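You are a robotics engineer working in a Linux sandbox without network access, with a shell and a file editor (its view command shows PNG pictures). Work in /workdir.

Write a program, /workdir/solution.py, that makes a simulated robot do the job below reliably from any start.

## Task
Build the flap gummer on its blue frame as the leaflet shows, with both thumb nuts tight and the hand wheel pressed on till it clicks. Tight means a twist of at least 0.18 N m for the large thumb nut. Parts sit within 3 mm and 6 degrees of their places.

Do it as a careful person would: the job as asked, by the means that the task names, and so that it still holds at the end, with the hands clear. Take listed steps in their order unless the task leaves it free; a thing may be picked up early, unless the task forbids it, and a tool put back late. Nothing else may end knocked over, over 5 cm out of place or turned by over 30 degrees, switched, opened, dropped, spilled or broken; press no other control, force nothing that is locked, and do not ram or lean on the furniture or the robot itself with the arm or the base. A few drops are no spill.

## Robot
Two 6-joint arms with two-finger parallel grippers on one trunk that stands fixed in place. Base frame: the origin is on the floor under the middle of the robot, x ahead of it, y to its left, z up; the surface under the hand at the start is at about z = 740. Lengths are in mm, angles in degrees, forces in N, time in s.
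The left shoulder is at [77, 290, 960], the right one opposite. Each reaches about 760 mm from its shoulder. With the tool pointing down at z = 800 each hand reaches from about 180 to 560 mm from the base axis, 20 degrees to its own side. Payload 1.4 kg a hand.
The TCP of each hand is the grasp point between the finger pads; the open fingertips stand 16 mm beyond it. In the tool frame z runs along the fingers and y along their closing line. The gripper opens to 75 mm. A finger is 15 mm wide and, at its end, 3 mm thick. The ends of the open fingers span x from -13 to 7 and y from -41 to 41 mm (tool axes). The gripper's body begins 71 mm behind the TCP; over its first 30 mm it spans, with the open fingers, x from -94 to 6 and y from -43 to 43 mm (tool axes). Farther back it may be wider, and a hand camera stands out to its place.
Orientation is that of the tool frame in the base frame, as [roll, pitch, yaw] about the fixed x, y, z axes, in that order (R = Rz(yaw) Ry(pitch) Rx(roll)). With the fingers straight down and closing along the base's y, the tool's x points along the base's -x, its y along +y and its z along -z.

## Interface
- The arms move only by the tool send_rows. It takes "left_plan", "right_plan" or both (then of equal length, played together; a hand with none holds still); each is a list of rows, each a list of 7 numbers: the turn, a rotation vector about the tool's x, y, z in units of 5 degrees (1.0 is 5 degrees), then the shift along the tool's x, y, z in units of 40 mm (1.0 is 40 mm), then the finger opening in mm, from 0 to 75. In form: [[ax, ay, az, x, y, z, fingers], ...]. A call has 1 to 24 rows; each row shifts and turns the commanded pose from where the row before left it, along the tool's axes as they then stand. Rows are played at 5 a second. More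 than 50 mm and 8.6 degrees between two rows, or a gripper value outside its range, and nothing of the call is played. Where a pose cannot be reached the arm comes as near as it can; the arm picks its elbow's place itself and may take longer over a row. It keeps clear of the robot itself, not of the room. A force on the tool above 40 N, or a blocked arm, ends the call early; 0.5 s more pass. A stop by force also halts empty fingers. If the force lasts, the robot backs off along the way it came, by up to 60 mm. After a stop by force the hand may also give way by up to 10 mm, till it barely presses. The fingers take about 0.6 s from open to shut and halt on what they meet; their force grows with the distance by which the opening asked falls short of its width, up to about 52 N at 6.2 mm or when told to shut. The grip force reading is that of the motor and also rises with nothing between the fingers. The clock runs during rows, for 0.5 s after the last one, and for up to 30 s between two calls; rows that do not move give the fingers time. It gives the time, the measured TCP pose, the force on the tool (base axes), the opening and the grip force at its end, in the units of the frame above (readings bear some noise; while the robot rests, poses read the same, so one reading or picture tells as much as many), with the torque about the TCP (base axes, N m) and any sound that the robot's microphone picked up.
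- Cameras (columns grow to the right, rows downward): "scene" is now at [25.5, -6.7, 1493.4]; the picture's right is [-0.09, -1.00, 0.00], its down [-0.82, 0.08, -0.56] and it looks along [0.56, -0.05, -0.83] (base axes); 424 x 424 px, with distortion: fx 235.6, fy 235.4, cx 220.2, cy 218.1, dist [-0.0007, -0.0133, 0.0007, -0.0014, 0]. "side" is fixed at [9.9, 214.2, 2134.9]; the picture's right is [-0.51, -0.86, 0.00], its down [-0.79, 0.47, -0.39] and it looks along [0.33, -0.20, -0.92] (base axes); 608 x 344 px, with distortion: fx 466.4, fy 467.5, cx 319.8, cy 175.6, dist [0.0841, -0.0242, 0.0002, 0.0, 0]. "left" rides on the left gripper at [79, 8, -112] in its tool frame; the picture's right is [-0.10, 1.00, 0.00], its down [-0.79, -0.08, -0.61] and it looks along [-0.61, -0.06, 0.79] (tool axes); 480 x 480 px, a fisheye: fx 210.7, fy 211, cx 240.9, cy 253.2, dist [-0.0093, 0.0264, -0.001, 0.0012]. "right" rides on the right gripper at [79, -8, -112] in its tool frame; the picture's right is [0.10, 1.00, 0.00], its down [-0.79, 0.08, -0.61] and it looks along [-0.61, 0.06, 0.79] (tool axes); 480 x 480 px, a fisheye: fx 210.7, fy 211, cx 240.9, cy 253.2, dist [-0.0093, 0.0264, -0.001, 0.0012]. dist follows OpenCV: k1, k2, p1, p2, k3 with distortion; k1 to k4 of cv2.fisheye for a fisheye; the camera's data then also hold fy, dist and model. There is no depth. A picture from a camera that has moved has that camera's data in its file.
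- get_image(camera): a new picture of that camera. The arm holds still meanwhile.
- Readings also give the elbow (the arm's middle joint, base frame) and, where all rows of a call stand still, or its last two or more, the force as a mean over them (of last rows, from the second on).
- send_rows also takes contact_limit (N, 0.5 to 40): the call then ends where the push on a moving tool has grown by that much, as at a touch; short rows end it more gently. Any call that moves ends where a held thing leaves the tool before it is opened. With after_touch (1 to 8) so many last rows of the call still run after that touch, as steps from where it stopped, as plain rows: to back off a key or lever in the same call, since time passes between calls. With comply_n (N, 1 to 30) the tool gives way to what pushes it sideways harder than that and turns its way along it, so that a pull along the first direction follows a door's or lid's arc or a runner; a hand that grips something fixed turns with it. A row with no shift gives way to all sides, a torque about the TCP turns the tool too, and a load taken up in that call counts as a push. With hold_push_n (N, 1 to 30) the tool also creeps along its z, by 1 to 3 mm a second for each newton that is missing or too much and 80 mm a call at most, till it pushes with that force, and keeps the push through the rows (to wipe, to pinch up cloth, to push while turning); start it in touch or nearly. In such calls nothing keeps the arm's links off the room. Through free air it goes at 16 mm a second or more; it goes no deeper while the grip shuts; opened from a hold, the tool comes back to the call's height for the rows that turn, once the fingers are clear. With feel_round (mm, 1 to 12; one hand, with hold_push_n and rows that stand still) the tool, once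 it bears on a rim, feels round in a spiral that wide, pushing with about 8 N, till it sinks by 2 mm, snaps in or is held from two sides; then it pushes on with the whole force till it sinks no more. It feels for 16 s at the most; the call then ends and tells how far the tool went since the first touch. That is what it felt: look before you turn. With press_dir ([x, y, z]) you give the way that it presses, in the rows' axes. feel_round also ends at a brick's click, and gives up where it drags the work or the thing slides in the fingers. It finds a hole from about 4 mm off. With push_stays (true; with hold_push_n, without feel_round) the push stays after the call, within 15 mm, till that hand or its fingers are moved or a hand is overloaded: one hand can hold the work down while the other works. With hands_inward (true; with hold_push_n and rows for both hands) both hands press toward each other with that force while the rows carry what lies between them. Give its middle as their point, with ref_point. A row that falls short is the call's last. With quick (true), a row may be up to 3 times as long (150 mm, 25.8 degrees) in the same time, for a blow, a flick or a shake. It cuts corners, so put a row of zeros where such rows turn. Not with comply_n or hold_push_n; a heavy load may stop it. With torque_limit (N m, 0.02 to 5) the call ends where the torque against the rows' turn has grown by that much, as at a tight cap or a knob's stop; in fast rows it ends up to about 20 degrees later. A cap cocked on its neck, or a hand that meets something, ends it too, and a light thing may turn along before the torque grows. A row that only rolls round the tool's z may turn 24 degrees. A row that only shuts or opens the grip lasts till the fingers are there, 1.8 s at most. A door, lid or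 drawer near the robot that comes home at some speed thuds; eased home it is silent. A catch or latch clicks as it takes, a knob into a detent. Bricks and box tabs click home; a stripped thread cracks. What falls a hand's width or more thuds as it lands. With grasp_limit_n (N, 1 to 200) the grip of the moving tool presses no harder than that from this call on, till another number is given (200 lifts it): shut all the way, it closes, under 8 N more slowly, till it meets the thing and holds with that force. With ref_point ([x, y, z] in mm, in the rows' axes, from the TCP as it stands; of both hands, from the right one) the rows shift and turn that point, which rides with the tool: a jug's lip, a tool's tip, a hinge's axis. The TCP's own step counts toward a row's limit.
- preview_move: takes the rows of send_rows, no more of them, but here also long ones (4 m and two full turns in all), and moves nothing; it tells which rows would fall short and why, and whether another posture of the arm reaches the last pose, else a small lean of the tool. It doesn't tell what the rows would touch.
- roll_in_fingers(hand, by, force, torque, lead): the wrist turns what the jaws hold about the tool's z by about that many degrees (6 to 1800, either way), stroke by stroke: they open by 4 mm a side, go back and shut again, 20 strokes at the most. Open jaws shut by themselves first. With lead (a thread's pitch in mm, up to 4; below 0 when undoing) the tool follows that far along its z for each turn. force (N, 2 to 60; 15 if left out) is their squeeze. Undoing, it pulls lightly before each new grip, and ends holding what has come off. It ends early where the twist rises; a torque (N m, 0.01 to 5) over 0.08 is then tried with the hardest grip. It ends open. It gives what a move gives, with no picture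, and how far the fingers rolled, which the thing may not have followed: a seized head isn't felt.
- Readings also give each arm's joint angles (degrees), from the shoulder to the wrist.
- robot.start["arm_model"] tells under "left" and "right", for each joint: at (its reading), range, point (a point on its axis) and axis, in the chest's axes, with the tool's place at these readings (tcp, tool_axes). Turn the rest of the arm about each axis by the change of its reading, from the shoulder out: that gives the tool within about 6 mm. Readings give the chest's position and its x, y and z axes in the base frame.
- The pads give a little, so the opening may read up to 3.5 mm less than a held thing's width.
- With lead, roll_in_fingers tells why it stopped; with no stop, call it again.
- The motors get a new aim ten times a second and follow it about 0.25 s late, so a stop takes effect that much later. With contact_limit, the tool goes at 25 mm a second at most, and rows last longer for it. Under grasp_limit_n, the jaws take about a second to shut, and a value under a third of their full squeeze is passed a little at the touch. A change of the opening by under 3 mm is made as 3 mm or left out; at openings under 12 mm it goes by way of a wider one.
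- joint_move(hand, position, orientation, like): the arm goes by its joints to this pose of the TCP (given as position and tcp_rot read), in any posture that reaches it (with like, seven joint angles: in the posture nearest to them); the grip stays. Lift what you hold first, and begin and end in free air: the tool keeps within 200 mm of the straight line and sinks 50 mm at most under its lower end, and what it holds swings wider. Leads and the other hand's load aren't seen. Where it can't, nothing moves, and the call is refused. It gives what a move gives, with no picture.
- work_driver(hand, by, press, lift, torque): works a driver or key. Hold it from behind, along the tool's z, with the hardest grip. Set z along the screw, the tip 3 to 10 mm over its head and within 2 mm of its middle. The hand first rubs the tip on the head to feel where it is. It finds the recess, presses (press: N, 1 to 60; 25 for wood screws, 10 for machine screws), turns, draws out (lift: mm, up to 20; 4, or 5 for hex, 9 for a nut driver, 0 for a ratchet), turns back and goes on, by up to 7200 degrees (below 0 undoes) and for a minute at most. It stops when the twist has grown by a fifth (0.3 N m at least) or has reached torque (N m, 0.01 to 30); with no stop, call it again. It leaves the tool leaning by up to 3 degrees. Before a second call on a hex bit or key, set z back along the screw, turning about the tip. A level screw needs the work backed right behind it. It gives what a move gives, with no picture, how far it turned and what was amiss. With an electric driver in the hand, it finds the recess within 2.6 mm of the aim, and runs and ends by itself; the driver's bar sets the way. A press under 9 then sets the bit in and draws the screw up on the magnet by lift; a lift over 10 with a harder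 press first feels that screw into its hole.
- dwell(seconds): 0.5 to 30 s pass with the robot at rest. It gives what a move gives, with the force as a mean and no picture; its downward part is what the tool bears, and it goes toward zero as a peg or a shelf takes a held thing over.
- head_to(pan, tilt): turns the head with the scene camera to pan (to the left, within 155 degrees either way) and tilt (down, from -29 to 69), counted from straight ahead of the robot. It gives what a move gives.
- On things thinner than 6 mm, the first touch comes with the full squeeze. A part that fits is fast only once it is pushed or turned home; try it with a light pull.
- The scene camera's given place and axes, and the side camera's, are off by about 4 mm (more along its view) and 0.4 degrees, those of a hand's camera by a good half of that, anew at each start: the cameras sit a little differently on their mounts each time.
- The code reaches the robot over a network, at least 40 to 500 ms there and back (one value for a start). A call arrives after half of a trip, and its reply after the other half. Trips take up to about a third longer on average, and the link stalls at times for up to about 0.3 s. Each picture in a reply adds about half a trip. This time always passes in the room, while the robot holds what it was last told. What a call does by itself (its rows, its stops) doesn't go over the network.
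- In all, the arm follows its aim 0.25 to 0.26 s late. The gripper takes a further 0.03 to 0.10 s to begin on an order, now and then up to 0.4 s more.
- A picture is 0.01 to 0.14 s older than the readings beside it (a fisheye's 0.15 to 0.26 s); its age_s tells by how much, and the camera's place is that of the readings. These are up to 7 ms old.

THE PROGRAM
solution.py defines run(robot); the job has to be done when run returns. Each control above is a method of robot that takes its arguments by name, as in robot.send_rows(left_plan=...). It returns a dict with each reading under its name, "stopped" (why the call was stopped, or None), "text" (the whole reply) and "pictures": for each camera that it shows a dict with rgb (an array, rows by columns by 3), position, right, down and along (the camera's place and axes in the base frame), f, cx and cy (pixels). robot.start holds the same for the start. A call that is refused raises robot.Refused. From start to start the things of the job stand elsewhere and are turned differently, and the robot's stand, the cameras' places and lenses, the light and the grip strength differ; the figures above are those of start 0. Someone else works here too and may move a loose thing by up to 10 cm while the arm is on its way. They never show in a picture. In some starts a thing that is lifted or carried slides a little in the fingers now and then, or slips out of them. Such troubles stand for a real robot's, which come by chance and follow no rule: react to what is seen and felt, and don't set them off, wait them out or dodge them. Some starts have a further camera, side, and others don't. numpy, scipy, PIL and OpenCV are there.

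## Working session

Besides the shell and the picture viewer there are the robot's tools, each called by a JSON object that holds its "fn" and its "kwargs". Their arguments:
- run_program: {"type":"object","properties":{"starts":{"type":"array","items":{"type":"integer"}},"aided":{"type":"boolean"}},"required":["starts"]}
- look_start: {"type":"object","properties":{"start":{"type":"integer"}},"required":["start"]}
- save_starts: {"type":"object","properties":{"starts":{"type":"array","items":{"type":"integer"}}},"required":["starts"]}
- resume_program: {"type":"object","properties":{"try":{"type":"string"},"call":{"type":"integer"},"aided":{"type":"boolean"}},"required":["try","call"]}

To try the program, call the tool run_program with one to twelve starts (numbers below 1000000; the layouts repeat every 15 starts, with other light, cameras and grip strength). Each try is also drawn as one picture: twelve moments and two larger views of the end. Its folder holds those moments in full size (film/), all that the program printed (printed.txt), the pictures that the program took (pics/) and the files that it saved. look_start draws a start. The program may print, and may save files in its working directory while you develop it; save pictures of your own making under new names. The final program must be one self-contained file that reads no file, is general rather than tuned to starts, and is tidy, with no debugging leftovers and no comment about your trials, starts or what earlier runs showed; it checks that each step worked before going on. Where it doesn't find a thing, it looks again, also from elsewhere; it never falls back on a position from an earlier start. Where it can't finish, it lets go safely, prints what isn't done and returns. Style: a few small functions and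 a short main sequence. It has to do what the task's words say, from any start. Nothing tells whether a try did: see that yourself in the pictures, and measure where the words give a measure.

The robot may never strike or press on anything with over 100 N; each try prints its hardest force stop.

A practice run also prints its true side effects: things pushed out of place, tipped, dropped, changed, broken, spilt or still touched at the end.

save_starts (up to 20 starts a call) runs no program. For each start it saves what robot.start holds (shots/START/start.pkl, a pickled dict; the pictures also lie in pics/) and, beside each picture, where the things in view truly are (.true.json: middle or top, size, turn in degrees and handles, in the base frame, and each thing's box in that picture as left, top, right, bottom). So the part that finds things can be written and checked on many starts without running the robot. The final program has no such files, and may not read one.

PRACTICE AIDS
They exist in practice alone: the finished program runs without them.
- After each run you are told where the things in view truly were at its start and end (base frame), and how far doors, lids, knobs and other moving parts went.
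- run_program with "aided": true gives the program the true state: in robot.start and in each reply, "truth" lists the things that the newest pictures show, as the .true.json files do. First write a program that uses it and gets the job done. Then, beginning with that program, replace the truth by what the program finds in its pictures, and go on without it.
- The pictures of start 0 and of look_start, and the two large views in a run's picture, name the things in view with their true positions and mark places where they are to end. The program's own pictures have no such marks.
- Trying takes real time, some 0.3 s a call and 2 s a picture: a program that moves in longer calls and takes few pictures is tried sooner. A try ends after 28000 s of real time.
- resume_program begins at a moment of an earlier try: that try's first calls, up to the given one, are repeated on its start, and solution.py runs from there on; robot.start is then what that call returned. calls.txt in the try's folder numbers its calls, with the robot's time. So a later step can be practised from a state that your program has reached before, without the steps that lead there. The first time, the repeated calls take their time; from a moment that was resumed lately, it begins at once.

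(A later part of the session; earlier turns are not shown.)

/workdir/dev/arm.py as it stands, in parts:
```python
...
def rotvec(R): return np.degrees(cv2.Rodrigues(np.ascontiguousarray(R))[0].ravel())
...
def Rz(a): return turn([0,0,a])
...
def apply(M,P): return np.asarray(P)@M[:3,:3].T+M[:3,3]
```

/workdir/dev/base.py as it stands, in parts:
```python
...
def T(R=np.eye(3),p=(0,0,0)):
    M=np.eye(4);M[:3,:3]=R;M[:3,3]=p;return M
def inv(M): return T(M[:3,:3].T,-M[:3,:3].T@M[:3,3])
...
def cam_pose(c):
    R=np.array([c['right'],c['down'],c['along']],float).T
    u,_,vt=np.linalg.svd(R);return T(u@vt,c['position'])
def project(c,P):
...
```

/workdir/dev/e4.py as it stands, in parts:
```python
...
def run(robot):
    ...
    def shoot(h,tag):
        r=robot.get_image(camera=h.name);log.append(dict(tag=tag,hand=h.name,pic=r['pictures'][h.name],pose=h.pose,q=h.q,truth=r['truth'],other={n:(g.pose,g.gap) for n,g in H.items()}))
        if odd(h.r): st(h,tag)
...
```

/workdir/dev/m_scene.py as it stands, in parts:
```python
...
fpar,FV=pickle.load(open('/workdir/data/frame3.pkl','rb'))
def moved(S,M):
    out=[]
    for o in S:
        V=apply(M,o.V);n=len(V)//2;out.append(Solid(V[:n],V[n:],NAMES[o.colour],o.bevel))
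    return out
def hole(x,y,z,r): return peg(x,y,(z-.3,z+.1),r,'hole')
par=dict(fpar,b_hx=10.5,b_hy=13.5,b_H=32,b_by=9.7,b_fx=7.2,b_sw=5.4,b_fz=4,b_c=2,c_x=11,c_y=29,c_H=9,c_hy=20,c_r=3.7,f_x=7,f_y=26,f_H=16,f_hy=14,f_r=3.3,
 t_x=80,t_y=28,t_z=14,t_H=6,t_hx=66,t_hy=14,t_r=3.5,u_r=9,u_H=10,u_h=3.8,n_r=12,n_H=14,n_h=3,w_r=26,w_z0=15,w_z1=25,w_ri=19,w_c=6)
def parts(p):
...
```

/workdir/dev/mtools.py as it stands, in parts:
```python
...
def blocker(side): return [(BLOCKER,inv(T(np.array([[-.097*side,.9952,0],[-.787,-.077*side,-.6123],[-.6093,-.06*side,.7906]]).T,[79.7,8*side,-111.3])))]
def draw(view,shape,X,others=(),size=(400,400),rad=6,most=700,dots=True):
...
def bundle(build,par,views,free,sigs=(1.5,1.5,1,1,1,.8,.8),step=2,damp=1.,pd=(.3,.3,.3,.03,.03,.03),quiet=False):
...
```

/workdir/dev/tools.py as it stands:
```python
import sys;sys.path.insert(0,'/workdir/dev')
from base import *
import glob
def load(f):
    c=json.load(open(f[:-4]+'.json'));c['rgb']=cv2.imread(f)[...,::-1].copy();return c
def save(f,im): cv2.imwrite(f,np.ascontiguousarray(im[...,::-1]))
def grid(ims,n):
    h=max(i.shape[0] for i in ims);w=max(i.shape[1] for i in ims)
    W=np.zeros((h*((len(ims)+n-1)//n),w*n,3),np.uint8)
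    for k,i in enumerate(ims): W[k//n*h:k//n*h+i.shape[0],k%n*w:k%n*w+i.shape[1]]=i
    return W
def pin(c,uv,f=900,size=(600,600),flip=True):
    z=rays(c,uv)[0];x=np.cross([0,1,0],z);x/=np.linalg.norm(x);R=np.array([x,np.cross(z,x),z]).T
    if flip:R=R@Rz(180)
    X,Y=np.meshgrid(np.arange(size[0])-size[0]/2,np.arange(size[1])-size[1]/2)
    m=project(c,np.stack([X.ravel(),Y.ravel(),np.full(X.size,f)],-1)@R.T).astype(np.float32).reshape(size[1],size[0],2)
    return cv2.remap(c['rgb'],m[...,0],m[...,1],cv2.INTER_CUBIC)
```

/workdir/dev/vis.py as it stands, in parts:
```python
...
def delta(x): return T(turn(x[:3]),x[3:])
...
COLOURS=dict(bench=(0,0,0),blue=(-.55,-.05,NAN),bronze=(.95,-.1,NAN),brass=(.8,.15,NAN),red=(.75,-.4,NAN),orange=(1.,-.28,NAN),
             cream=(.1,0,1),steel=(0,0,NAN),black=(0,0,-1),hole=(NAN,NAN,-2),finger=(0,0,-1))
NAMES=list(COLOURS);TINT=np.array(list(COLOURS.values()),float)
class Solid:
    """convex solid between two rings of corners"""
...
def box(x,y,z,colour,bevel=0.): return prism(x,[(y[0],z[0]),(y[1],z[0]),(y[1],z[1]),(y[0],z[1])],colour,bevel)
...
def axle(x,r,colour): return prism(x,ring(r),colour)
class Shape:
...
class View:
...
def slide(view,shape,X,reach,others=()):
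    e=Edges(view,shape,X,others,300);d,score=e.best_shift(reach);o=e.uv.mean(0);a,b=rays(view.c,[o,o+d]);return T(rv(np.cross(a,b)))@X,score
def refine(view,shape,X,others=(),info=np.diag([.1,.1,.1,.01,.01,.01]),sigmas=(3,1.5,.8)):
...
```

```bash
cd /workdir; cat > dev/m_scene2.py <<'E'
from m_scene import *
L=pickle.load(open('/workdir/runs/005_start8/log.pkl','rb'))
th={}
for e in L:
    for t in e['truth']: th[(t['name'],round(t['centre'][0]/10),round(t['centre'][1]/10))]=t
O=[(t['name'],*t['centre'][:2],t['yaw']) for t in th.values() if t['name'] in parts(par)]+[('nut',330,-306,0),('nut',607,-150,0),('wheel',412,-209,0)]
for i,(n,x,y,a) in enumerate(O): par.update({f'x{i}':x,f'y{i}':y,f'a{i}':a})
def build(p):
    D=parts(p);return sum((moved(D[n],T(Rz(p[f'a{i}']),[p[f'x{i}'],p[f'y{i}'],740])) for i,(n,*_) in enumerate(O)),[])
if __name__=='__main__':
    S=Shape(build(par),3);V=[];o=blocker(-1)
    for i,e in enumerate(L):
        v=View(e['pic']);X=inv(v.pose);best=None
        if i>=37: X=FV[i-22][1]@inv(T(Rz(-86),[459,-14,740]))
        else:
            X,s=slide(v,S,X,30,o)
        c=inv(X)[:3,3];Sx=Shape(moved(build(par),T(p=-c)),3)
        X,q=refine(v,Sx,X@T(p=c),o,sigmas=(5,4,3,2,1.5,1));X=X@T(p=-c)
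        D=inv(v.pose)@inv(X);print(i,e['tag'],round(q,2),rotvec(D[:3,:3]).round(1),D[:3,3].round(1));V.append([v,X,o])
    pickle.dump((par,V),open('/tmp/scene0.pkl','wb'))
    save('/workdir/v/a.png',grid([draw(V[i][0],S,V[i][1],V[i][2],size=(600,400),most=3000) for i in(0,4,8,19,24,33)],3))
E
time ./py dev/m_scene2.py
```

```text
0 block -80 40 130 0.7 [ 1.7 -0.3  0.7] [ 0.1 -0.8 -0.3]
1 block -30 45 120 0.57 [0.6 0.1 0.9] [-0.2 -3.1 -0.5]
2 block 0 10 160 0.56 [-0.2  0.4  1. ] [ 1.1 -2.6 -0.6]
3 block 30 45 120 0.48 [-0.2  0.3  0.8] [ 0.9  0.  -0.5]
4 block 80 40 130 0.33 [-0.6 -0.2  0. ] [ 0.7 -0.7 -0.1]
5 cap -80 40 140 0.83 [ 2.4 -0.7  0.3] [ 3.6  0.6 -3.4]
6 cap -30 45 130 0.83 [1.2 0.7 1.5] [ 0.4 -0.9 -0. ]
7 cap 0 10 170 0.73 [-0.1  1.4  1.6] [-0.1 -2.3  0.3]
8 cap 30 45 130 0.6 [-1.   0.7  1.3] [ 0.8 -4.   0. ]
9 cap 80 40 140 0.52 [-1.9 -0.4 -0. ] [ 1.3 -3.9  0.8]
10 fence -80 40 140 0.85 [ 3.  -0.7  0.2] [ 2.3  1.2 -0.9]
11 fence -30 45 130 0.85 [2.1 0.2 1.2] [ 0.3 -0.   0.4]
12 fence 0 10 170 0.91 [-0.3  0.6  1.2] [ 1.9 -1.4 -3.4]
13 fence 30 45 130 0.77 [-1.   0.6  1.5] [ 0.4 -4.  -1.7]
14 fence 80 40 140 0.52 [-1.9 -0.6  0. ] [ 2.1 -4.1  0.4]
15 table -80 40 120 0.88 [2.  0.1 0.7] [-0.6 -0.1 -0.8]
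16 table -30 45 120 0.88 [0.5 1.1 1.2] [-2. -2. -1.]
17 table 0 10 160 0.8 [-0.4  0.9  1.5] [-2.2 -3.6 -1.9]
18 table 30 45 120 0.49 [-1.   0.3  0.1] [ 2.9 -2.2 -2.9]
19 table 80 40 120 0.49 [-1.8 -0.3  0.1] [ 1.8 -4.6 -0.9]
20 buffer -80 40 140 0.72 [ 1.5 -0.2  0.6] [-0.6 -1.2 -0.8]
21 buffer -30 45 130 0.56 [0.1 1.  0.7] [-1.7 -3.9 -1.2]
22 buffer 0 10 170 0.58 [0.  0.4 0.7] [ 1.3 -3.7 -0.2]
23 buffer 30 45 130 0.46 [-0.3  1.4  0.5] [-3.4 -4.1  0.6]
24 buffer 80 40 140 0.37 [-0.1 -0.3 -0.2] [ 2.4 -1.5  1.6]
25 nut -80 40 140 0.77 [ 1.7 -0.3  0.6] [ 0.1 -1.2 -0.8]
26 nut -30 45 130 0.73 [0.9 0.5 1.2] [-1.9 -2.   0. ]
27 nut 0 10 170 0.62 [-0.2  0.7  1. ] [ 0.5 -3.8 -1. ]
28 nut 30 45 130 0.54 [-0.7  0.6  0.3] [ 1.3 -2.9 -1.5]
29 nut 80 40 140 0.42 [-0.8 -0.6 -0.3] [ 3.  -1.6  2. ]
30 wheel -80 40 230 0.72 [ 1.8 -0.8  0.5] [ 0.4 -0.8  0.9]
31 wheel -30 45 120 0.69 [0.4 0.8 0.9] [-2.2 -2.2 -1.2]
32 wheel 0 10 210 0.56 [-0.8  0.6  1. ] [-0.4 -7.9 -1.1]
33 wheel 30 45 170 0.52 [-0.9  0.3 -0.1] [ 3.5 -5.9 -2.1]
34 wheel 80 40 140 0.4 [-0.5 -0.5 -0.2] [ 3.2 -2.1  0.5]
35 nut2 -30 45 250 0.78 [1.2 1.1 2.1] [-7.9 -2.5  1.2]
36 nut2 30 45 170 0.51 [-1.1  1.2  0.6] [-2.7 -5.8 -2.1]
37 frame -80 40 200 0.64 [ 2.1 -0.4  0.3] [-0.5  1.3  4.1]
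38 frame -30 45 200 0.55 [-0.3  0.8  0.4] [-0.6 -7.6 -6.7]
39 frame 30 45 200 0.4 [-0.3  0.5 -0.1] [ 3.4 -3.  -1.4]
40 frame 80 40 200 0.29 [-1.9 -0.8 -0.1] [ 3.1 -8.4 -5.2]
41 frame 50 20 200 0.39 [-1.1  0.2  0.5] [ 1.5 -8.7 -1.6]
42 frame -30 45 270 0.49 [ 0.8  0.4 -0.4] [ 1.1 -8.1 -0.8]
43 frame 30 45 270 0.41 [-0.9  0.4 -0.3] [ 4.7 -5.6 -3.3]
real	0m8.946s
user	0m8.429s
sys	0m0.695s
```

```bash
cd /workdir; cat > dev/m_scene3.py <<'E'
from m_scene2 import *
par,V=pickle.load(open('/tmp/scene0.pkl','rb'));C=np.array([400,-250,740.])
def b2(p): return moved(build(p),T(p=-C))
for v in V: v[1]=v[1]@T(p=C)
free=[k for k in par if k[1:2]=='_' and k not in('w_ri','w_c','t_x','c_y','f_y','b_hy')]+[f'{a}{i}' for i,o in enumerate(O) for a in 'xya' if i>0 and not(a=='a' and o[0] in('nut','wheel','rubber buffer'))]+['H','zt','pz','sz','az','zs','zw','zl','zk','lz','qz']
free+=['t_x','c_y','f_y','b_hy']
for k in range(2): bundle(b2,par,V,free,sigs=(1.5,1.5,1,1,1) if k==0 else (1,1,.8,.8),step=2.5,pd=(.1,.1,.1,.003,.003,.003))
S=Shape(b2(par),2)
pickle.dump((par,V),open('/workdir/data/scene1.pkl','wb'))
print(O)
save('/workdir/v/a.png',grid([draw(V[i][0],S,V[i][1],V[i][2],size=(600,400),most=3000) for i in(1,3,8,19,24,33)],3))
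E
time ./py dev/m_scene3.py
```

```text
b_hx=10.30 b_H=30.46 b_by=9.62 b_fx=7.65 b_sw=5.36 b_fz=4.01(0.1) b_c=1.65 c_x=10.98 c_H=8.29 c_hy=19.93 c_r=3.34 f_x=6.92 f_H=15.45 f_hy=13.94 f_r=3.40 t_y=28.03 t_z=13.64 t_H=5.66 t_hx=65.86 t_hy=14.01 t_r=3.40 u_r=8.99 u_H=9.03 u_h=3.33 n_r=12.50 n_H=12.02 n_h=2.95 w_r=26.94 w_z0=14.91 w_z1=22.95 x1=588.97 y1=18.76 a1=-121.51(0.2) x2=285.52(0.1) y2=-4.64(0.1) a2=-121.51(0.3) x3=523.14 y3=-268.95 a3=-84.10(0.1) x4=263.62 y4=-275.13 a4=116.72 x5=426.51 y5=-355.42 a5=-117.42 x6=304.96(0.1) y6=-516.91(0.2) a6=75.89 x7=596.54(0.1) y7=-281.64 a7=85.14(0.1) x8=300.88(0.1) y8=-90.71(0.2) x9=315.06 y9=-363.44(0.1) a9=-168.81 x10=258.80(0.1) y10=-429.78(0.1) a10=-99.87 x11=314.30 y11=-234.92 x12=326.78 y12=-304.60 x13=604.96 y13=-150.36 x14=410.47 y14=-206.92 H=21.21 zt=107.64 pz=63.77(0.1) sz=136.14(0.1) az=83.33(0.1) zs=31.65(0.5) zw=46.50(0.3) zl=59.06(0.4) zk=59.36(0.4) lz=25.60(0.1) qz=119.33(0.1) t_x=79.82 c_y=28.80 f_y=25.72 b_hy=13.29 rms 0.38
b_hx=10.30 b_H=30.52 b_by=9.62 b_fx=7.62 b_sw=5.35 b_fz=4.15(0.1) b_c=1.63 c_x=11.00 c_H=8.30 c_hy=19.96 c_r=3.35 f_x=6.93 f_H=15.48 f_hy=13.96 f_r=3.40 t_y=28.06 t_z=13.66 t_H=5.67 t_hx=65.93 t_hy=14.02 t_r=3.40 u_r=8.99 u_H=9.05 u_h=3.34 n_r=12.52 n_H=12.06 n_h=2.95 w_r=26.96 w_z0=14.97 w_z1=23.00 x1=588.92 y1=18.34 a1=-121.54(0.2) x2=285.29(0.1) y2=-4.26(0.1) a2=-121.59(0.4) x3=523.00 y3=-269.16 a3=-84.25(0.1) x4=263.26 y4=-274.98 a4=116.61 x5=426.20 y5=-355.59 a5=-117.50 x6=304.31(0.1) y6=-517.15(0.2) a6=75.80 x7=596.49(0.1) y7=-281.99 a7=85.04(0.1) x8=300.78(0.1) y8=-90.62(0.2) x9=314.63(0.1) y9=-363.46(0.1) a9=-168.88 x10=258.20(0.1) y10=-429.83(0.1) a10=-99.95 x11=314.03 y11=-234.84 x12=326.42 y12=-304.57 x13=604.95 y13=-150.61 x14=410.30 y14=-206.91 H=21.44 zt=108.04 pz=64.23(0.1) sz=136.72(0.1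) az=83.66(0.1) zs=31.02(0.4) zw=47.38(0.3) zl=59.50(0.4) zk=58.91(0.4) lz=25.97(0.1) qz=119.86(0.1) t_x=79.91 c_y=28.88 f_y=25.76 b_hy=13.28 rms 0.33
[('gummer frame', 459.0, -14.0, -86.0), ('bearing block', 588.0, 20.0, -122.0), ('bearing block', 285.0, -4.0, -121.0), ('bearing block', 524.0, -268.0, -84.0), ('bearing block', 265.0, -275.0, 117.0), ('feed table', 428.0, -355.0, -117.0), ('guide fence', 307.0, -518.0, 76.0), ('cap plate', 598.0, -280.0, 85.0), ('rubber buffer', 301.0, -89.0, -180.0), ('guide fence', 317.0, -364.0, -168.0), ('cap plate', 261.0, -431.0, -99.0), ('rubber buffer', 315.0, -235.0, 100.0), ('nut', 330, -306, 0), ('nut', 607, -150, 0), ('wheel', 412, -209, 0)]
real	1m30.206s
user	1m28.793s
sys	0m1.379s
```

View /workdir/v/a.png

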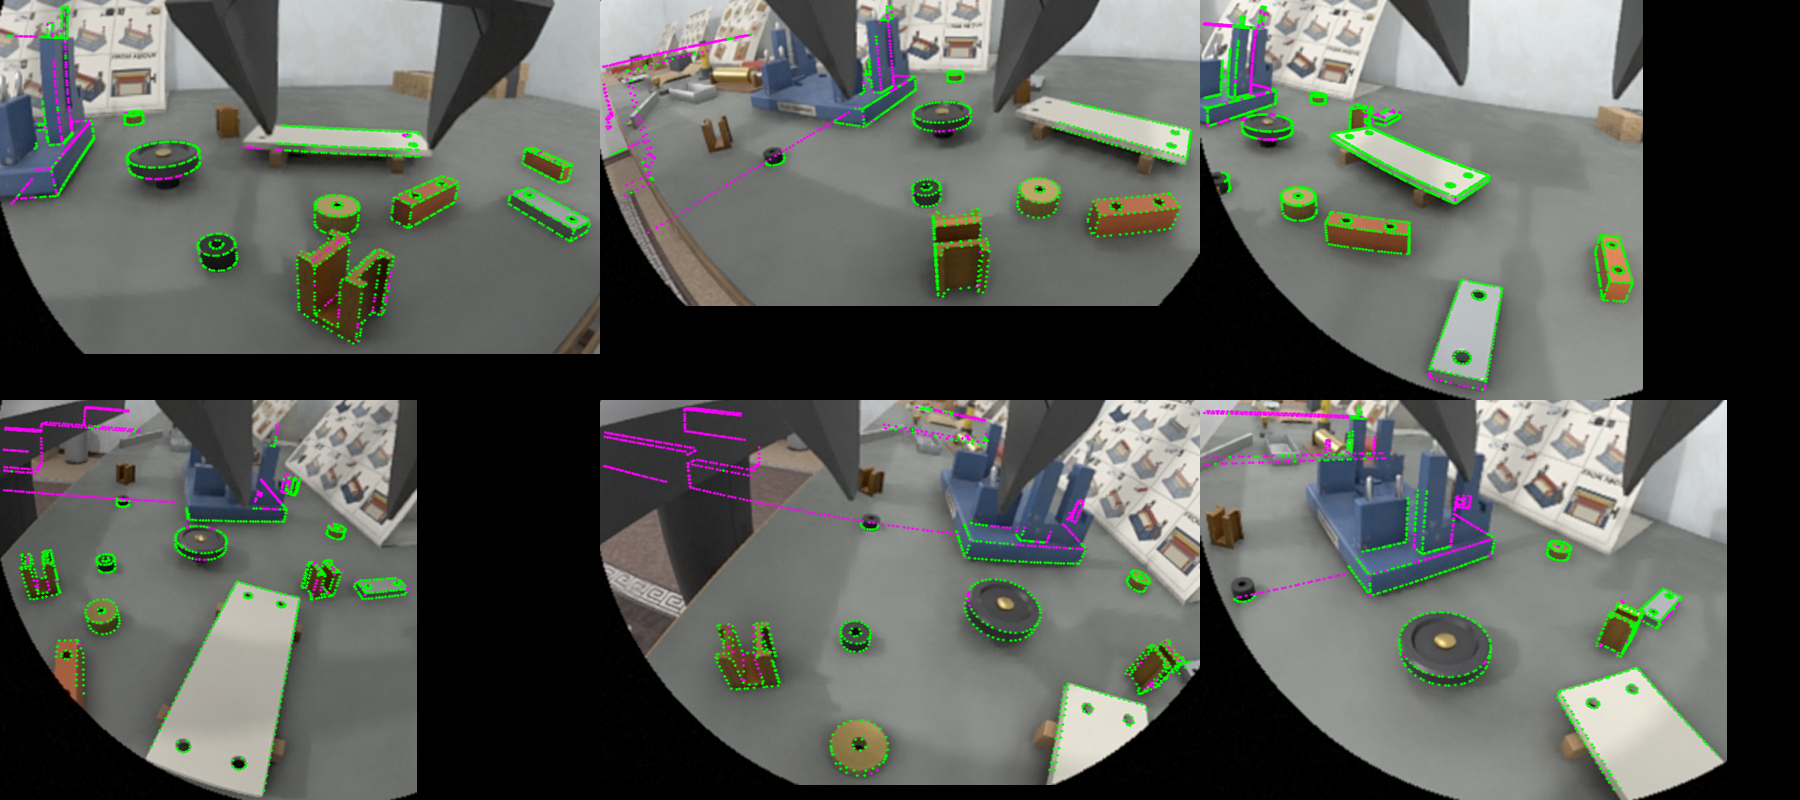

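```bash
cd /workdir; sed -i "s/f'x{i}'/f'X{i}'/g; s/f'y{i}'/f'Y{i}'/g; s/f'a{i}'/f'A{i}'/g" dev/m_scene2.py; sed -i "s/for a in 'xya' if i>0 and not(a=='a'/for a in 'XYA' if i>0 and not(a=='A'/" dev/m_scene3.py
sed -i "s/^par=dict(fpar,/par=dict({k:v+2.2*(k in('H','zt','pz','sz','az','zs','zw','zl','zk','lz','qz')) for k,v in fpar.items()},/" dev/m_scene.py
(./py dev/m_scene2.py >/dev/null; ./py dev/m_scene3.py > /tmp/s3.txt) &
cat > /tmp/a.py <<'E'
from mtools import *
L=pickle.load(open('runs/006_start12/log.pkl','rb'))
print([(i,e['tag']) for i,e in enumerate(L[:19])]);print([t for t in L[8]['truth'] if t['size'][0]>100 or t['size'][2]>100])
ims=[]
for i,p,f in ((0,(381,363,751),330),(4,(381,363,751),330),(5,(374,283,751),500),(7,(560,215,766),500),(11,(560,215,766),500),(9,(560,215,766),500),(13,(590,400,766),500),(16,(459,334,751),330),(18,(459,334,751),330)):
    e=L[i];c=e['pic'];uv=project(c,apply(inv(cam_pose(c)),[p]))
    ims.append(pin(c,uv,f=f,size=(520,360)))
save('v/b.png',grid(ims,3))
E
./py /tmp/a.py
```

```text
[(0, 'wiper -80 40 180'), (1, 'wiper -30 45 180'), (2, 'wiper 0 10 180'), (3, 'wiper 30 45 180'), (4, 'wiper 80 40 180'), (5, 'wiper -60 40 180'), (6, 'wiper 60 40 180'), (7, 'roller -80 40 150'), (8, 'roller -30 45 150'), (9, 'roller 0 10 190'), (10, 'roller 30 45 150'), (11, 'roller 50 25 160'), (12, 'roller -80 40 150'), (13, 'roller -30 45 150'), (14, 'roller 30 45 150'), (15, 'roller -50 25 160'), (16, 'trough 0 10 180'), (17, 'trough 30 45 180'), (18, 'trough 80 40 180')]
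[{'name': 'gummer frame', 'centre': [592.0, -6.0, 809.0], 'size': [210.0, 141.0, 139.0], 'yaw': 109.0, 'tilt': 0, 'foot_top_z': [740.0, 879.0]}, {'name': 'brass gumming roller', 'centre': [564.0, 305.0, 766.0], 'size': [34.0, 34.0, 222.0], 'yaw': 171.0, 'tilt': 90, 'foot_top_z': [747.0, 785.0]}, {'name': 'red pressure roller', 'centre': [644.0, 301.0, 766.0], 'size': [28.0, 28.0, 206.0], 'yaw': 171.0, 'tilt': 90, 'foot_top_z': [750.0, 782.0]}, {'name': 'paste trough', 'centre': [459.0, 334.0, 751.0], 'size': [152.0, 50.0, 23.0], 'yaw': -90.0, 'tilt': 0, 'foot_top_z': [740.0, 763.0]}, {'name': 'wiper bar', 'centre': [381.0, 363.0, 751.0], 'size': [200.0, 24.0, 22.0], 'yaw': -95.0, 'tilt': 0, 'foot_top_z': [740.0, 762.0]}, {'name': 'feed table', 'centre': [601.0, -289.0, 757.0], 'size': [160.0, 56.0, 6.0], 'yaw': -82.0, 'tilt': 0, 'foot_top_z': [754.0, 760.0]}]
```

View /workdir/v/b.png

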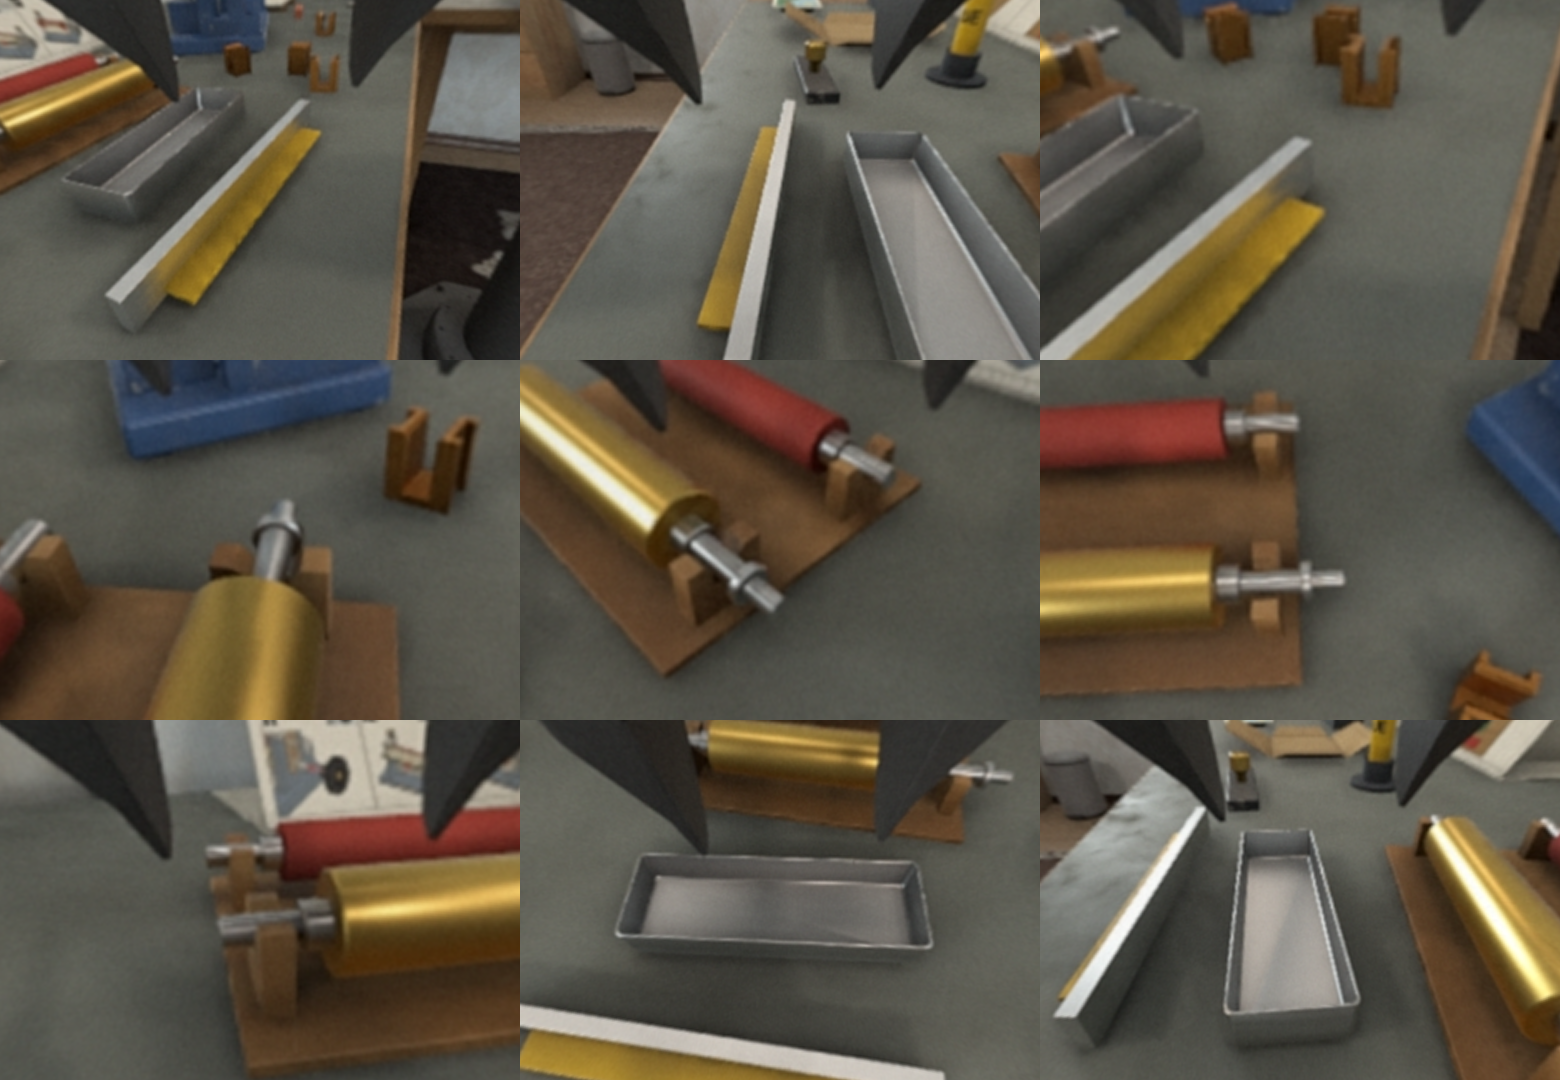

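```bash
cd /workdir; cat /tmp/s3.txt | head -2 | cut -c1-1500; sed -i "s/hole=(NAN,NAN,-2),/hole=(NAN,NAN,-2),wood=(.55,-.08,NAN),yellow=(1.1,.25,NAN),/" dev/vis.py
cat > dev/m_long.py <<'E'
from m_scene import *
L=pickle.load(open('/workdir/runs/006_start12/log.pkl','rb'))[:19]
th={}
for e in L:
    for t in e['truth']: th[(t['name'],round(t['centre'][0]/10),round(t['centre'][1]/10))]=t
O=[(t['name'],*t['centre'][:2],t['yaw']) for t in th.values() if t['name'] in('gummer frame','bearing block','paste trough')]+[('wiper',389,362.3,-95),('brass',565,313,-99),('red',644,301,-99),('rack',604,307,-99)]
par.update(p_x=100,p_y=4,p_H=22,p_bx=74,p_by=20,p_z0=5,p_z1=8,r_b=70,r_r=17,r_c=78.5,r_cr=7,r_j=103,r_jr=5,r_k0=102.5,r_k1=106,r_kr=7.5,r_s=119,r_sr=4,r_z=26,d_b=70,d_r=14,d_c=78.5,d_j=103,d_z=26,
  g_x=76,g_y=25,g_H=23,g_bx=74,g_by=23,g_w=1.5,k_x=100,k_y=75,k_H=5,k_p0=86,k_p1=96,k_w=15,k_z=30,k_g=6)
def longs(p):
    g=type('P',(),p);D=parts(p)
    D['wiper']=[box((-g.p_x,g.p_x),(-g.p_y,g.p_y),(0,g.p_H),'steel'),box((-g.p_bx,g.p_bx),(-g.p_by,-g.p_y),(g.p_z0,g.p_z1),'yellow')]
    D['brass']=moved([axle((-g.r_b,g.r_b),g.r_r,'brass'),axle((-g.r_c,g.r_c),g.r_cr,'steel'),axle((-g.r_j,g.r_k0),g.r_jr,'steel'),axle((g.r_k0,g.r_k1),g.r_kr,'steel'),axle((g.r_k1,g.r_s),g.r_sr,'steel')],T(p=[0,0,g.r_z]))
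    D['red']=moved([axle((-g.d_b,g.d_b),g.d_r,'red'),axle((-g.d_c,g.d_c),g.r_cr,'steel'),axle((-g.d_j,g.d_j),g.r_jr,'steel')],T(p=[0,0,g.d_z]))
    S=[];c=lambda x,y,z:np.array([(-x,-y,z),(x,-y,z),(x,y,z),(-x,y,z)])
    lo,hi,li,ii=c(g.g_bx,g.g_by,0),c(g.g_x,g.g_y,g.g_H),c(g.g_bx-g.g_w,g.g_by-g.g_w,0),c(g.g_x-g.g_w,g.g_y-g.g_w,g.g_H)
    for i in range(4):
        j=(i+1)%4;S.append(Solid([lo[i],lo[j],li[j],li[i]],[hi[i],hi[j],ii[j],ii[i]],'steel'))
    D['paste trough']=S+[box((1-g.g_bx,g.g_bx-1),(1-g.g_by,g.g_by-1),(0,1.5),'steel')]
    D['rack']=[box((-g.k_x,g.k_x),(-g.k_y,g.k_y),(0,g.k_H),'wood')]+[box((s*g.k_p0,s*g.k_p1),(t*40+u*g.k_g,t*40+u*g.k_w),(g.k_H,g.k_z),'wood') for s in(-1,1) for t in(-1,1) for u in(-1,1)]
    return D
for i,(n,x,y,a) in enumerate(O): par.update({f'X{i}':x,f'Y{i}':y,f'A{i}':a})
C=np.array([500,250,740.])
def build(p):
    D=longs(p);return sum((moved(D[n],T(Rz(p[f'A{i}']),np.array([p[f'X{i}'],p[f'Y{i}'],740])-C)) for i,(n,*_) in enumerate(O)),[])
if __name__=='__main__':
    print(O);S=Shape(build(par),3);V=[];o=blocker(1)
    for i,e in enumerate(L):
        v=View(e['pic']);X=inv(v.pose)@T(p=C);X,s=slide(v,S,X,25,o)
        X,q=refine(v,S,X,o,sigmas=(5,4,3,2,1.5,1))
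        D=inv(v.pose)@T(p=C)@inv(X);print(i,e['tag'],round(q,2),rotvec(D[:3,:3]).round(1),D[:3,3].round(1));V.append([v,X,o])
    pickle.dump((par,V),open('/tmp/long0.pkl','wb'))
    save('/workdir/v/a.png',grid([draw(V[i][0],S,V[i][1],V[i][2],size=(800,400),most=3000) for i in(2,4,9,11)],2))
E
./py dev/m_long.py
```

```text
[('gummer frame', 592.0, -6.0, 109.0), ('bearing block', 382.0, 181.0, -80.0), ('bearing block', 492.0, 153.0, 55.0), ('bearing block', 421.0, 137.0, -178.0), ('bearing block', 434.0, -51.0, 92.0), ('paste trough', 459.0, 334.0, -90.0), ('wiper', 389, 362.3, -95), ('brass', 565, 313, -99), ('red', 644, 301, -99), ('rack', 604, 307, -99)]
0 wiper -80 40 180 0.51 [ 0.1  2.4 -0.7] [-8.5  3.7 -7.6]
1 wiper -30 45 180 0.59 [-1.5  1.6 -1.1] [-5.8  3.  -1.4]
2 wiper 0 10 180 0.51 [-1.7  1.6 -2. ] [-3.1  3.  -2.6]
3 wiper 30 45 180 0.53 [-1.9  1.7 -3.6] [-7.4  2.7  0.6]
4 wiper 80 40 180 0.59 [-0.7  1.4 -4.4] [-9.2  3.6 -0.4]
5 wiper -60 40 180 0.55 [-0.6  2.2 -0.2] [-8.5  3.8 -2.7]
6 wiper 60 40 180 0.57 [-0.6  1.2 -3.7] [-5.2  5.8 -1.7]
7 roller -80 40 150 0.51 [ 0.2  2.  -0.3] [-10.1   4.6   0.4]
8 roller -30 45 150 0.49 [-1.5  2.1 -1. ] [-8.2  4.6 -3.5]
9 roller 0 10 190 0.48 [-2.9  1.8 -1.6] [-7.2 -1.9 -0.9]
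10 roller 30 45 150 0.5 [-1.7  1.7 -2.2] [-6.3  2.1 -2.3]
11 roller 50 25 160 0.51 [-2.4  1.  -2.7] [-8.1 -0.2 -1. ]
12 roller -80 40 150 0.47 [-0.5  2.  -0.4] [-7.6  2.2 -5.1]
13 roller -30 45 150 0.52 [-1.2  1.6 -1.1] [-5.   3.6 -5.6]
14 roller 30 45 150 0.55 [-1.5  1.6 -2.9] [-3.6  3.1 -0.7]
15 roller -50 25 160 0.49 [-1.3  2.3 -0.9] [-7.6  1.8 -3.4]
16 trough 0 10 180 0.55 [-1.7  1.2 -2. ] [-4.3 -0.2 -1.3]
17 trough 30 45 180 0.51 [-1.9  1.7 -3.4] [-6.1  3.3 -0.9]
18 trough 80 40 180 0.47 [-0.7  1.  -4.3] [-7.2  3.4  0.2]
```

View /workdir/v/a.png

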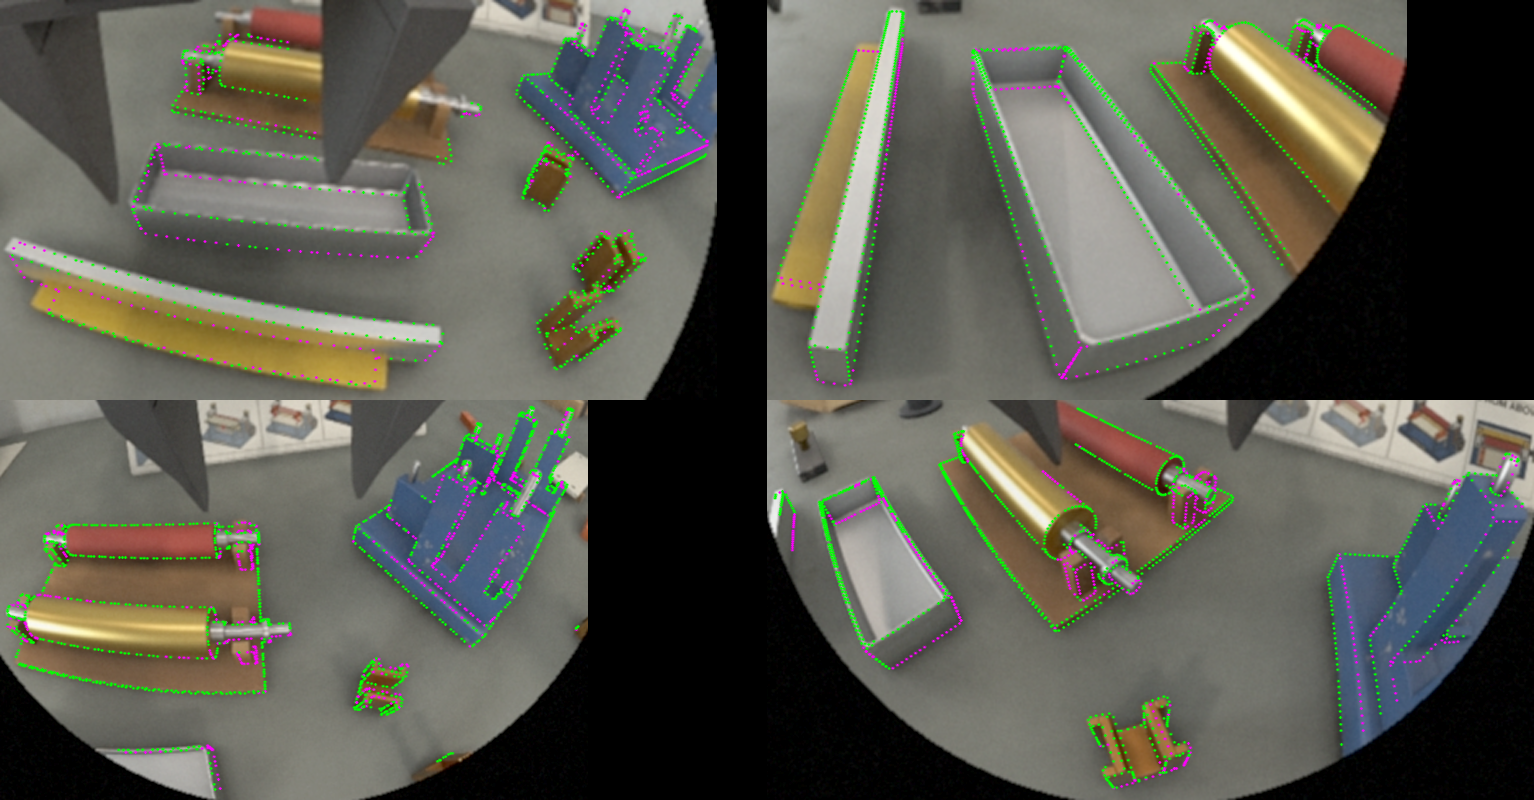

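```bash
cd /workdir; cat /tmp/s3.txt | head -2 | cut -c1-1500; cat > dev/m_long2.py <<'E'
from m_long import *
par,V=pickle.load(open('/tmp/long0.pkl','rb'));par['p_bx']=77
free=[k for k in par if k[:2] in('p_','r_','d_','g_','k_') and k not in('g_w',)]+[f'{a}{i}' for i,o in enumerate(O) for a in 'XYA' if i>0]
for k in range(2): bundle(build,par,V,free,sigs=(3,2,2,1.5,1.5,1) if k==0 else (1,1,.8,.8),step=3,pd=(.1,.1,.1,.003,.003,.003))
S=Shape(build(par),2)
pickle.dump((par,V),open('/workdir/data/long1.pkl','wb'))
save('/workdir/v/b.png',grid([draw(V[i][0],S,V[i][1],V[i][2],size=(800,400),most=3000) for i in(0,5,13,18)],2))
E
time ./py dev/m_long2.py | tail -1;  cat /tmp/s3.txt | head -2 | tail -1
```

```text
p_x=101.09(0.1) p_y=4.17 p_H=22.16 p_bx=82.45(0.1) p_by=21.00 p_z0=5.92(0.1) p_z1=6.27 r_b=69.34 r_r=17.16 r_c=78.53(0.1) r_cr=7.77 r_j=103.59(0.2) r_jr=4.84 r_k0=102.62(0.1) r_k1=106.56(0.1) r_kr=7.31 r_s=119.66(0.2) r_sr=3.37 r_z=25.13 d_b=69.17 d_r=13.80 d_c=78.42(0.1) d_j=103.37(0.1) d_z=24.39 g_x=76.38 g_y=25.37 g_H=22.89 g_bx=76.05 g_by=24.95 k_x=100.93 k_y=74.77 k_H=3.49 k_p0=83.67 k_p1=93.70 k_w=15.11 k_z=29.10 k_g=4.57 X1=380.20 Y1=181.77(0.1) A1=-80.61(0.2) X2=490.25 Y2=154.56 A2=55.19(0.1) X3=419.08 Y3=138.35(0.1) A3=-178.30(0.2) X4=431.79(0.1) Y4=-50.64(0.3) A4=91.03(0.4) X5=458.10(0.1) Y5=336.60(0.1) A5=-90.03 X6=386.66(0.1) Y6=365.98(0.1) A6=-95.40 X7=564.62(0.1) Y7=314.68 A7=-98.63 X8=644.25(0.1) Y8=302.68 A8=-98.72 X9=602.96(0.1) Y9=309.13 A9=-98.69 rms 0.45
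b_hx=10.29 b_H=30.28 b_by=9.62 b_fx=7.65 b_sw=5.38 b_fz=4.04 b_c=1.58 c_x=11.00 c_H=8.22 c_hy=19.92 c_r=3.33 f_x=6.93 f_H=15.40 f_hy=13.93 f_r=3.39 t_y=27.99 t_z=13.56 t_H=5.66 t_hx=65.83 t_hy=13.99 t_r=3.40 u_r=8.97 u_H=9.05 u_h=3.27 n_r=12.50 n_H=11.98 n_h=2.95 w_r=26.89 w_z0=14.96 w_z1=23.00 X1=588.63 Y1=18.61 A1=-121.25(0.2) X2=285.28 Y2=-4.34(0.1) A2=-120.34(0.2) X3=523.02 Y3=-268.27 A3=-84.23(0.1) X4=263.74 Y4=-274.29 A4=116.67 X5=426.45 Y5=-354.61 A5=-117.48 X6=304.81(0.1) Y6=-515.91(0.1) A6=75.86 X7=596.24(0.1) Y7=-281.03 A7=85.10(0.1) X8=301.21 Y8=-88.93(0.1) X9=315.08 Y9=-362.53 A9=-168.88 X10=258.78(0.1) Y10=-428.81(0.1) A10=-99.91 X11=314.42 Y11=-234.09 X12=326.86 Y12=-303.72 X13=604.76 Y13=-149.93 X14=410.53 Y14=-206.21 H=21.64 zt=108.17 pz=64.05 sz=136.31(0.1) az=83.61 zs=34.12(0.2) zw=48.56(0.1) zl=60.09 zk=62.08(0.2) lz=26.39(0.1) qz=119.88(0.1) t_x=79.78 c_y=28.83 f_y=25.71 b_hy=13.28 rms 0.34
real	0m53.105s
user	0m51.858s
sys	0m1.077s
```

```bash
cd /workdir; cat > dev/m_kin.py <<'E'
from mtools import *
from scipy.optimize import least_squares
np.set_printoptions(precision=2,suppress=True,linewidth=200)
def links(side,q):
    R=Rz(q[0]);p0=np.array([60,300.*side,960]);p=p0+R@[20,0,0];A=[[0,0,1]];P=[p0]
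    for a,link in zip(q[1:4],([0,0,264],[245,0,60],[0,0,-74])):
        A.append(R[:,1]);P.append(p);R=R@Ry(a);p=p+R@link
    A.append(R[:,0]);P.append(p);R=R@Rx(q[4]);A.append(R[:,2]);P.append(p);R=R@Rz(q[5])
    return np.array(A,float),np.array(P),R
def grav(side,q):
    A,P,R=links(side,q);M=[(1,(P[1]+P[2])/2,1.),(2,(P[2]+P[3])/2,1.),(3,P[4],.45),(5,P[4]+R@[-8,0,-60],.9)]
    return np.array([sum(np.cross((c-P[j])/1000,[0,0,-9.81*m])@A[j] for k,c,m in M if k>=j) for j in range(6)])
def data():
    out=[]
    _,V=pickle.load(open('data/scene1.pkl','rb'));L=pickle.load(open('runs/005_start8/log.pkl','rb'));out.append((-1,[(e,T(p=[400,-250,740])@inv(v[1])) for e,v in zip(L,V)]))
    _,V=pickle.load(open('data/long1.pkl','rb'));L=pickle.load(open('runs/006_start12/log.pkl','rb'));out.append((1,[(e,T(p=[500,250,740])@inv(v[1])) for e,v in zip(L,V)]))
    _,V=pickle.load(open('data/frame3.pkl','rb'));L=pickle.load(open('runs/005_start9/log.pkl','rb'));out.append((1,[(e,T(Rz(-45),[423,399,742.2])@inv(v[1])) for e,v in zip(L,V[:15])]))
    return out
if __name__=='__main__':
  for side,D in data():
    K=inv(D[0][0]['pose'])@cam_pose(D[0][0]['pic'])
    Q=[ik(side,e['pose']) for e,_ in D];G=[grav(side,q) for q in Q]
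    def res(x,mode):
        r=[]
        for (e,C),q,g in zip(D,Q,G):
            dq=x[:6]+(x[12:18]*g if mode>0 else 0)+(x[18:24]*np.tanh(g/.05) if mode>1 else 0)
            E=inv(fk(side,q+dq)@K@delta(x[6:12]))@C;r+=[*rotvec(E[:3,:3])*3,*E[:3,3]]
        return np.r_[r,x[:6]*.3,x[6:9]*5,x[9:12]*.5,x[12:]*.3]
    for mode in range(3):
        s=least_squares(res,np.zeros(24),args=(mode,),loss='soft_l1');r=s.fun[:6*len(D)].reshape(-1,6)
        print(side,mode,'rms',np.sqrt((r**2).mean(0))/[3,3,3,1,1,1]);print('  ',s.x[:6],s.x[6:12],s.x[12:18] if mode else '',s.x[18:] if mode>1 else '')
    print('g range',np.min(G,0),np.max(G,0))
E
./py dev/m_kin.py
```

```text
-1 0 rms [0.34 0.25 0.38 1.03 1.03 0.93]
   [-0.59 -0.42  0.67 -0.42  1.54  0.56] [ 0.34 -0.14 -0.1   0.1  -3.03 -1.63]  
-1 1 rms [0.33 0.26 0.33 0.99 0.81 0.84]
   [-0.56 -0.96  0.2  -0.32  1.51  0.55] [ 0.22 -0.17 -0.11 -0.1  -3.83 -0.93] [ 0.    0.06  0.1   0.28  0.53 -0.89] 
-1 2 rms [0.33 0.25 0.33 0.99 0.81 0.84]
   [-0.55 -0.47  0.09 -0.38  1.51  0.52] [ 0.19 -0.19 -0.12 -0.14 -3.75 -0.85] [-0.    0.05  0.11  0.22  0.56 -0.02] [-0.   -0.47  0.09  0.11  0.02 -0.38]
g range [ 0.    2.04  3.11 -0.18 -0.29 -0.01] [ 0.   10.59  5.51  1.11  0.36  0.01]
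1 0 rms [0.41 0.18 0.27 1.95 2.3  2.13]
   [ 0.52 -0.95  1.81 -2.14  0.04  2.6 ] [-0.19 -0.29 -0.13 -1.21  4.65 -4.19]  
1 1 rms [0.52 0.18 0.26 1.89 1.35 1.91]
   [ 0.52 -3.19  2.87 -1.55  0.03  2.55] [-0.27 -0.23 -0.11 -1.38  1.71 -3.02] [-0.    0.21 -0.3   0.46  0.47 -0.03] 
1 2 rms [0.51 0.18 0.27 1.89 1.35 1.9 ]
   [ 0.52 -1.6   1.53 -1.63  0.03  2.53] [-0.3  -0.22 -0.1  -1.41  1.87 -3.01] [ 0.    0.21 -0.34  0.36  1.06 -0.02] [-0.   -1.6   1.53  0.12 -0.12 -0.34]
g range [ 0.    4.09  3.59 -0.11 -0.28 -0.  ] [ 0.   11.59  4.96  0.89  0.28  0.  ]
1 0 rms [0.53 0.35 0.53 2.05 1.55 1.04]
   [ 0.56  0.68  0.83 -0.95 -0.84  1.43] [ 0.1  -0.43 -0.7   3.19  4.33 -2.33]  
1 1 rms [0.25 0.3  0.54 1.28 0.75 0.86]
   [ 0.59  1.89  0.23 -1.05 -0.92  1.38] [-0.16 -0.4  -0.56  2.92  3.26 -1.41] [-0.   -0.16  0.04  1.37  0.5  -0.07] 
1 2 rms [0.22 0.31 0.5  1.26 0.78 0.85]
   [ 0.6   0.88 -0.2  -0.87 -0.92  1.37] [-0.06 -0.4  -0.58  2.85  2.22 -1.49] [-0.   -0.14  0.12  1.86 -0.78 -0.06] [ 0.    0.88 -0.2  -0.33  0.22 -1.39]
g range [ 0.    3.43  4.32 -0.18 -0.28 -0.  ] [0.   9.9  5.05 0.8  0.28 0.  ]
```

```bash
cd /workdir
cat > /tmp/a.py <<'E'
from tools import *
from arm import *
ims=[]
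for s in range(15):
    st=pickle.load(open(f'shots/{s}/start.pkl','rb'));c=st['pictures']['scene'];k=2.6
    X,Y=np.meshgrid(np.arange(950,60,-k),np.arange(750,-750,-k),indexing='ij')
    m=project(c,apply(inv(cam_pose(c)),np.c_[X.ravel(),Y.ravel(),X.ravel()*0+748])).astype(np.float32).reshape(*X.shape,2)
    im=cv2.remap(c['rgb'],m[...,0],m[...,1],cv2.INTER_CUBIC)
    px=lambda p:(int((750-p[1])/k),int((950-p[0])/k))
    th={}
    for f in glob.glob(f'shots/{s}/pics/*.true.json'):
        d=json.load(open(f));d=d if isinstance(d,list) else d['things']
        for t in d: th[(t['name'],*t['centre'])]=t
    far=[]
    for t in th.values():
        sx,sy,sz=t['size'];a=t['yaw']
        if t['tilt']==90: sy=sz
        P=apply(T(Rz(a),t['centre']),[(i*sx/2,j*sy/2,0) for i,j in((1,1),(1,-1),(-1,-1),(-1,1))]);cv2.polylines(im,[np.array([px(p) for p in P])],True,(255,255,0),1)
        r=min(np.hypot(t['centre'][0]-60,t['centre'][1]-y) for y in(300,-300))
        if r>600: far.append((t['name'].split()[-1],int(r)))
        if t['name']=='gummer frame': cv2.circle(im,px(apply(T(Rz(a),t['centre']),[(125,15,0)])[0]),6,(255,0,0),-1);fr=t
    for y in(300,-300): cv2.circle(im,px((60,y)),int(480/k),(0,255,0),1)
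    cv2.putText(im,str(s),(5,20),0,.7,(255,255,255),2);ims.append(im);print(s,fr['centre'],fr['yaw'],len(th),far)
save('v/a.png',grid(ims,3))
E
./py /tmp/a.py
```

```text
0 [578.0, 40.0, 809.0] -84.0 16 [('block', 710), ('roller', 642), ('table', 609), ('plate', 612), ('buffer', 648)]
1 [585.0, -46.0, 809.0] 86.0 16 []
2 [538.0, -224.0, 809.0] 160.0 16 [('plate', 711)]
3 [546.0, -4.0, 809.0] 13.0 16 []
4 [538.0, -131.0, 809.0] -70.0 16 [('trough', 716)]
5 [567.0, -58.0, 809.0] -176.0 16 [('block', 705), ('table', 646)]
6 [548.0, -88.0, 809.0] -89.0 16 [('block', 678)]
7 [603.0, -186.0, 809.0] -6.0 16 [('block', 661), ('fence', 645), ('plate', 633)]
8 [459.0, -14.0, 809.0] -86.0 16 []
9 [423.0, 399.0, 809.0] -45.0 16 [('table', 732), ('fence', 666)]
10 [553.0, 26.0, 809.0] 83.0 16 [('plate', 600)]
11 [544.0, -111.0, 809.0] 2.0 16 [('block', 622), ('block', 649), ('plate', 676)]
12 [592.0, -6.0, 809.0] 109.0 16 [('frame', 607), ('fence', 737)]
13 [547.0, -9.0, 809.0] 31.0 16 []
14 [494.0, -136.0, 809.0] -82.0 16 [('block', 629), ('block', 606), ('buffer', 627)]
```

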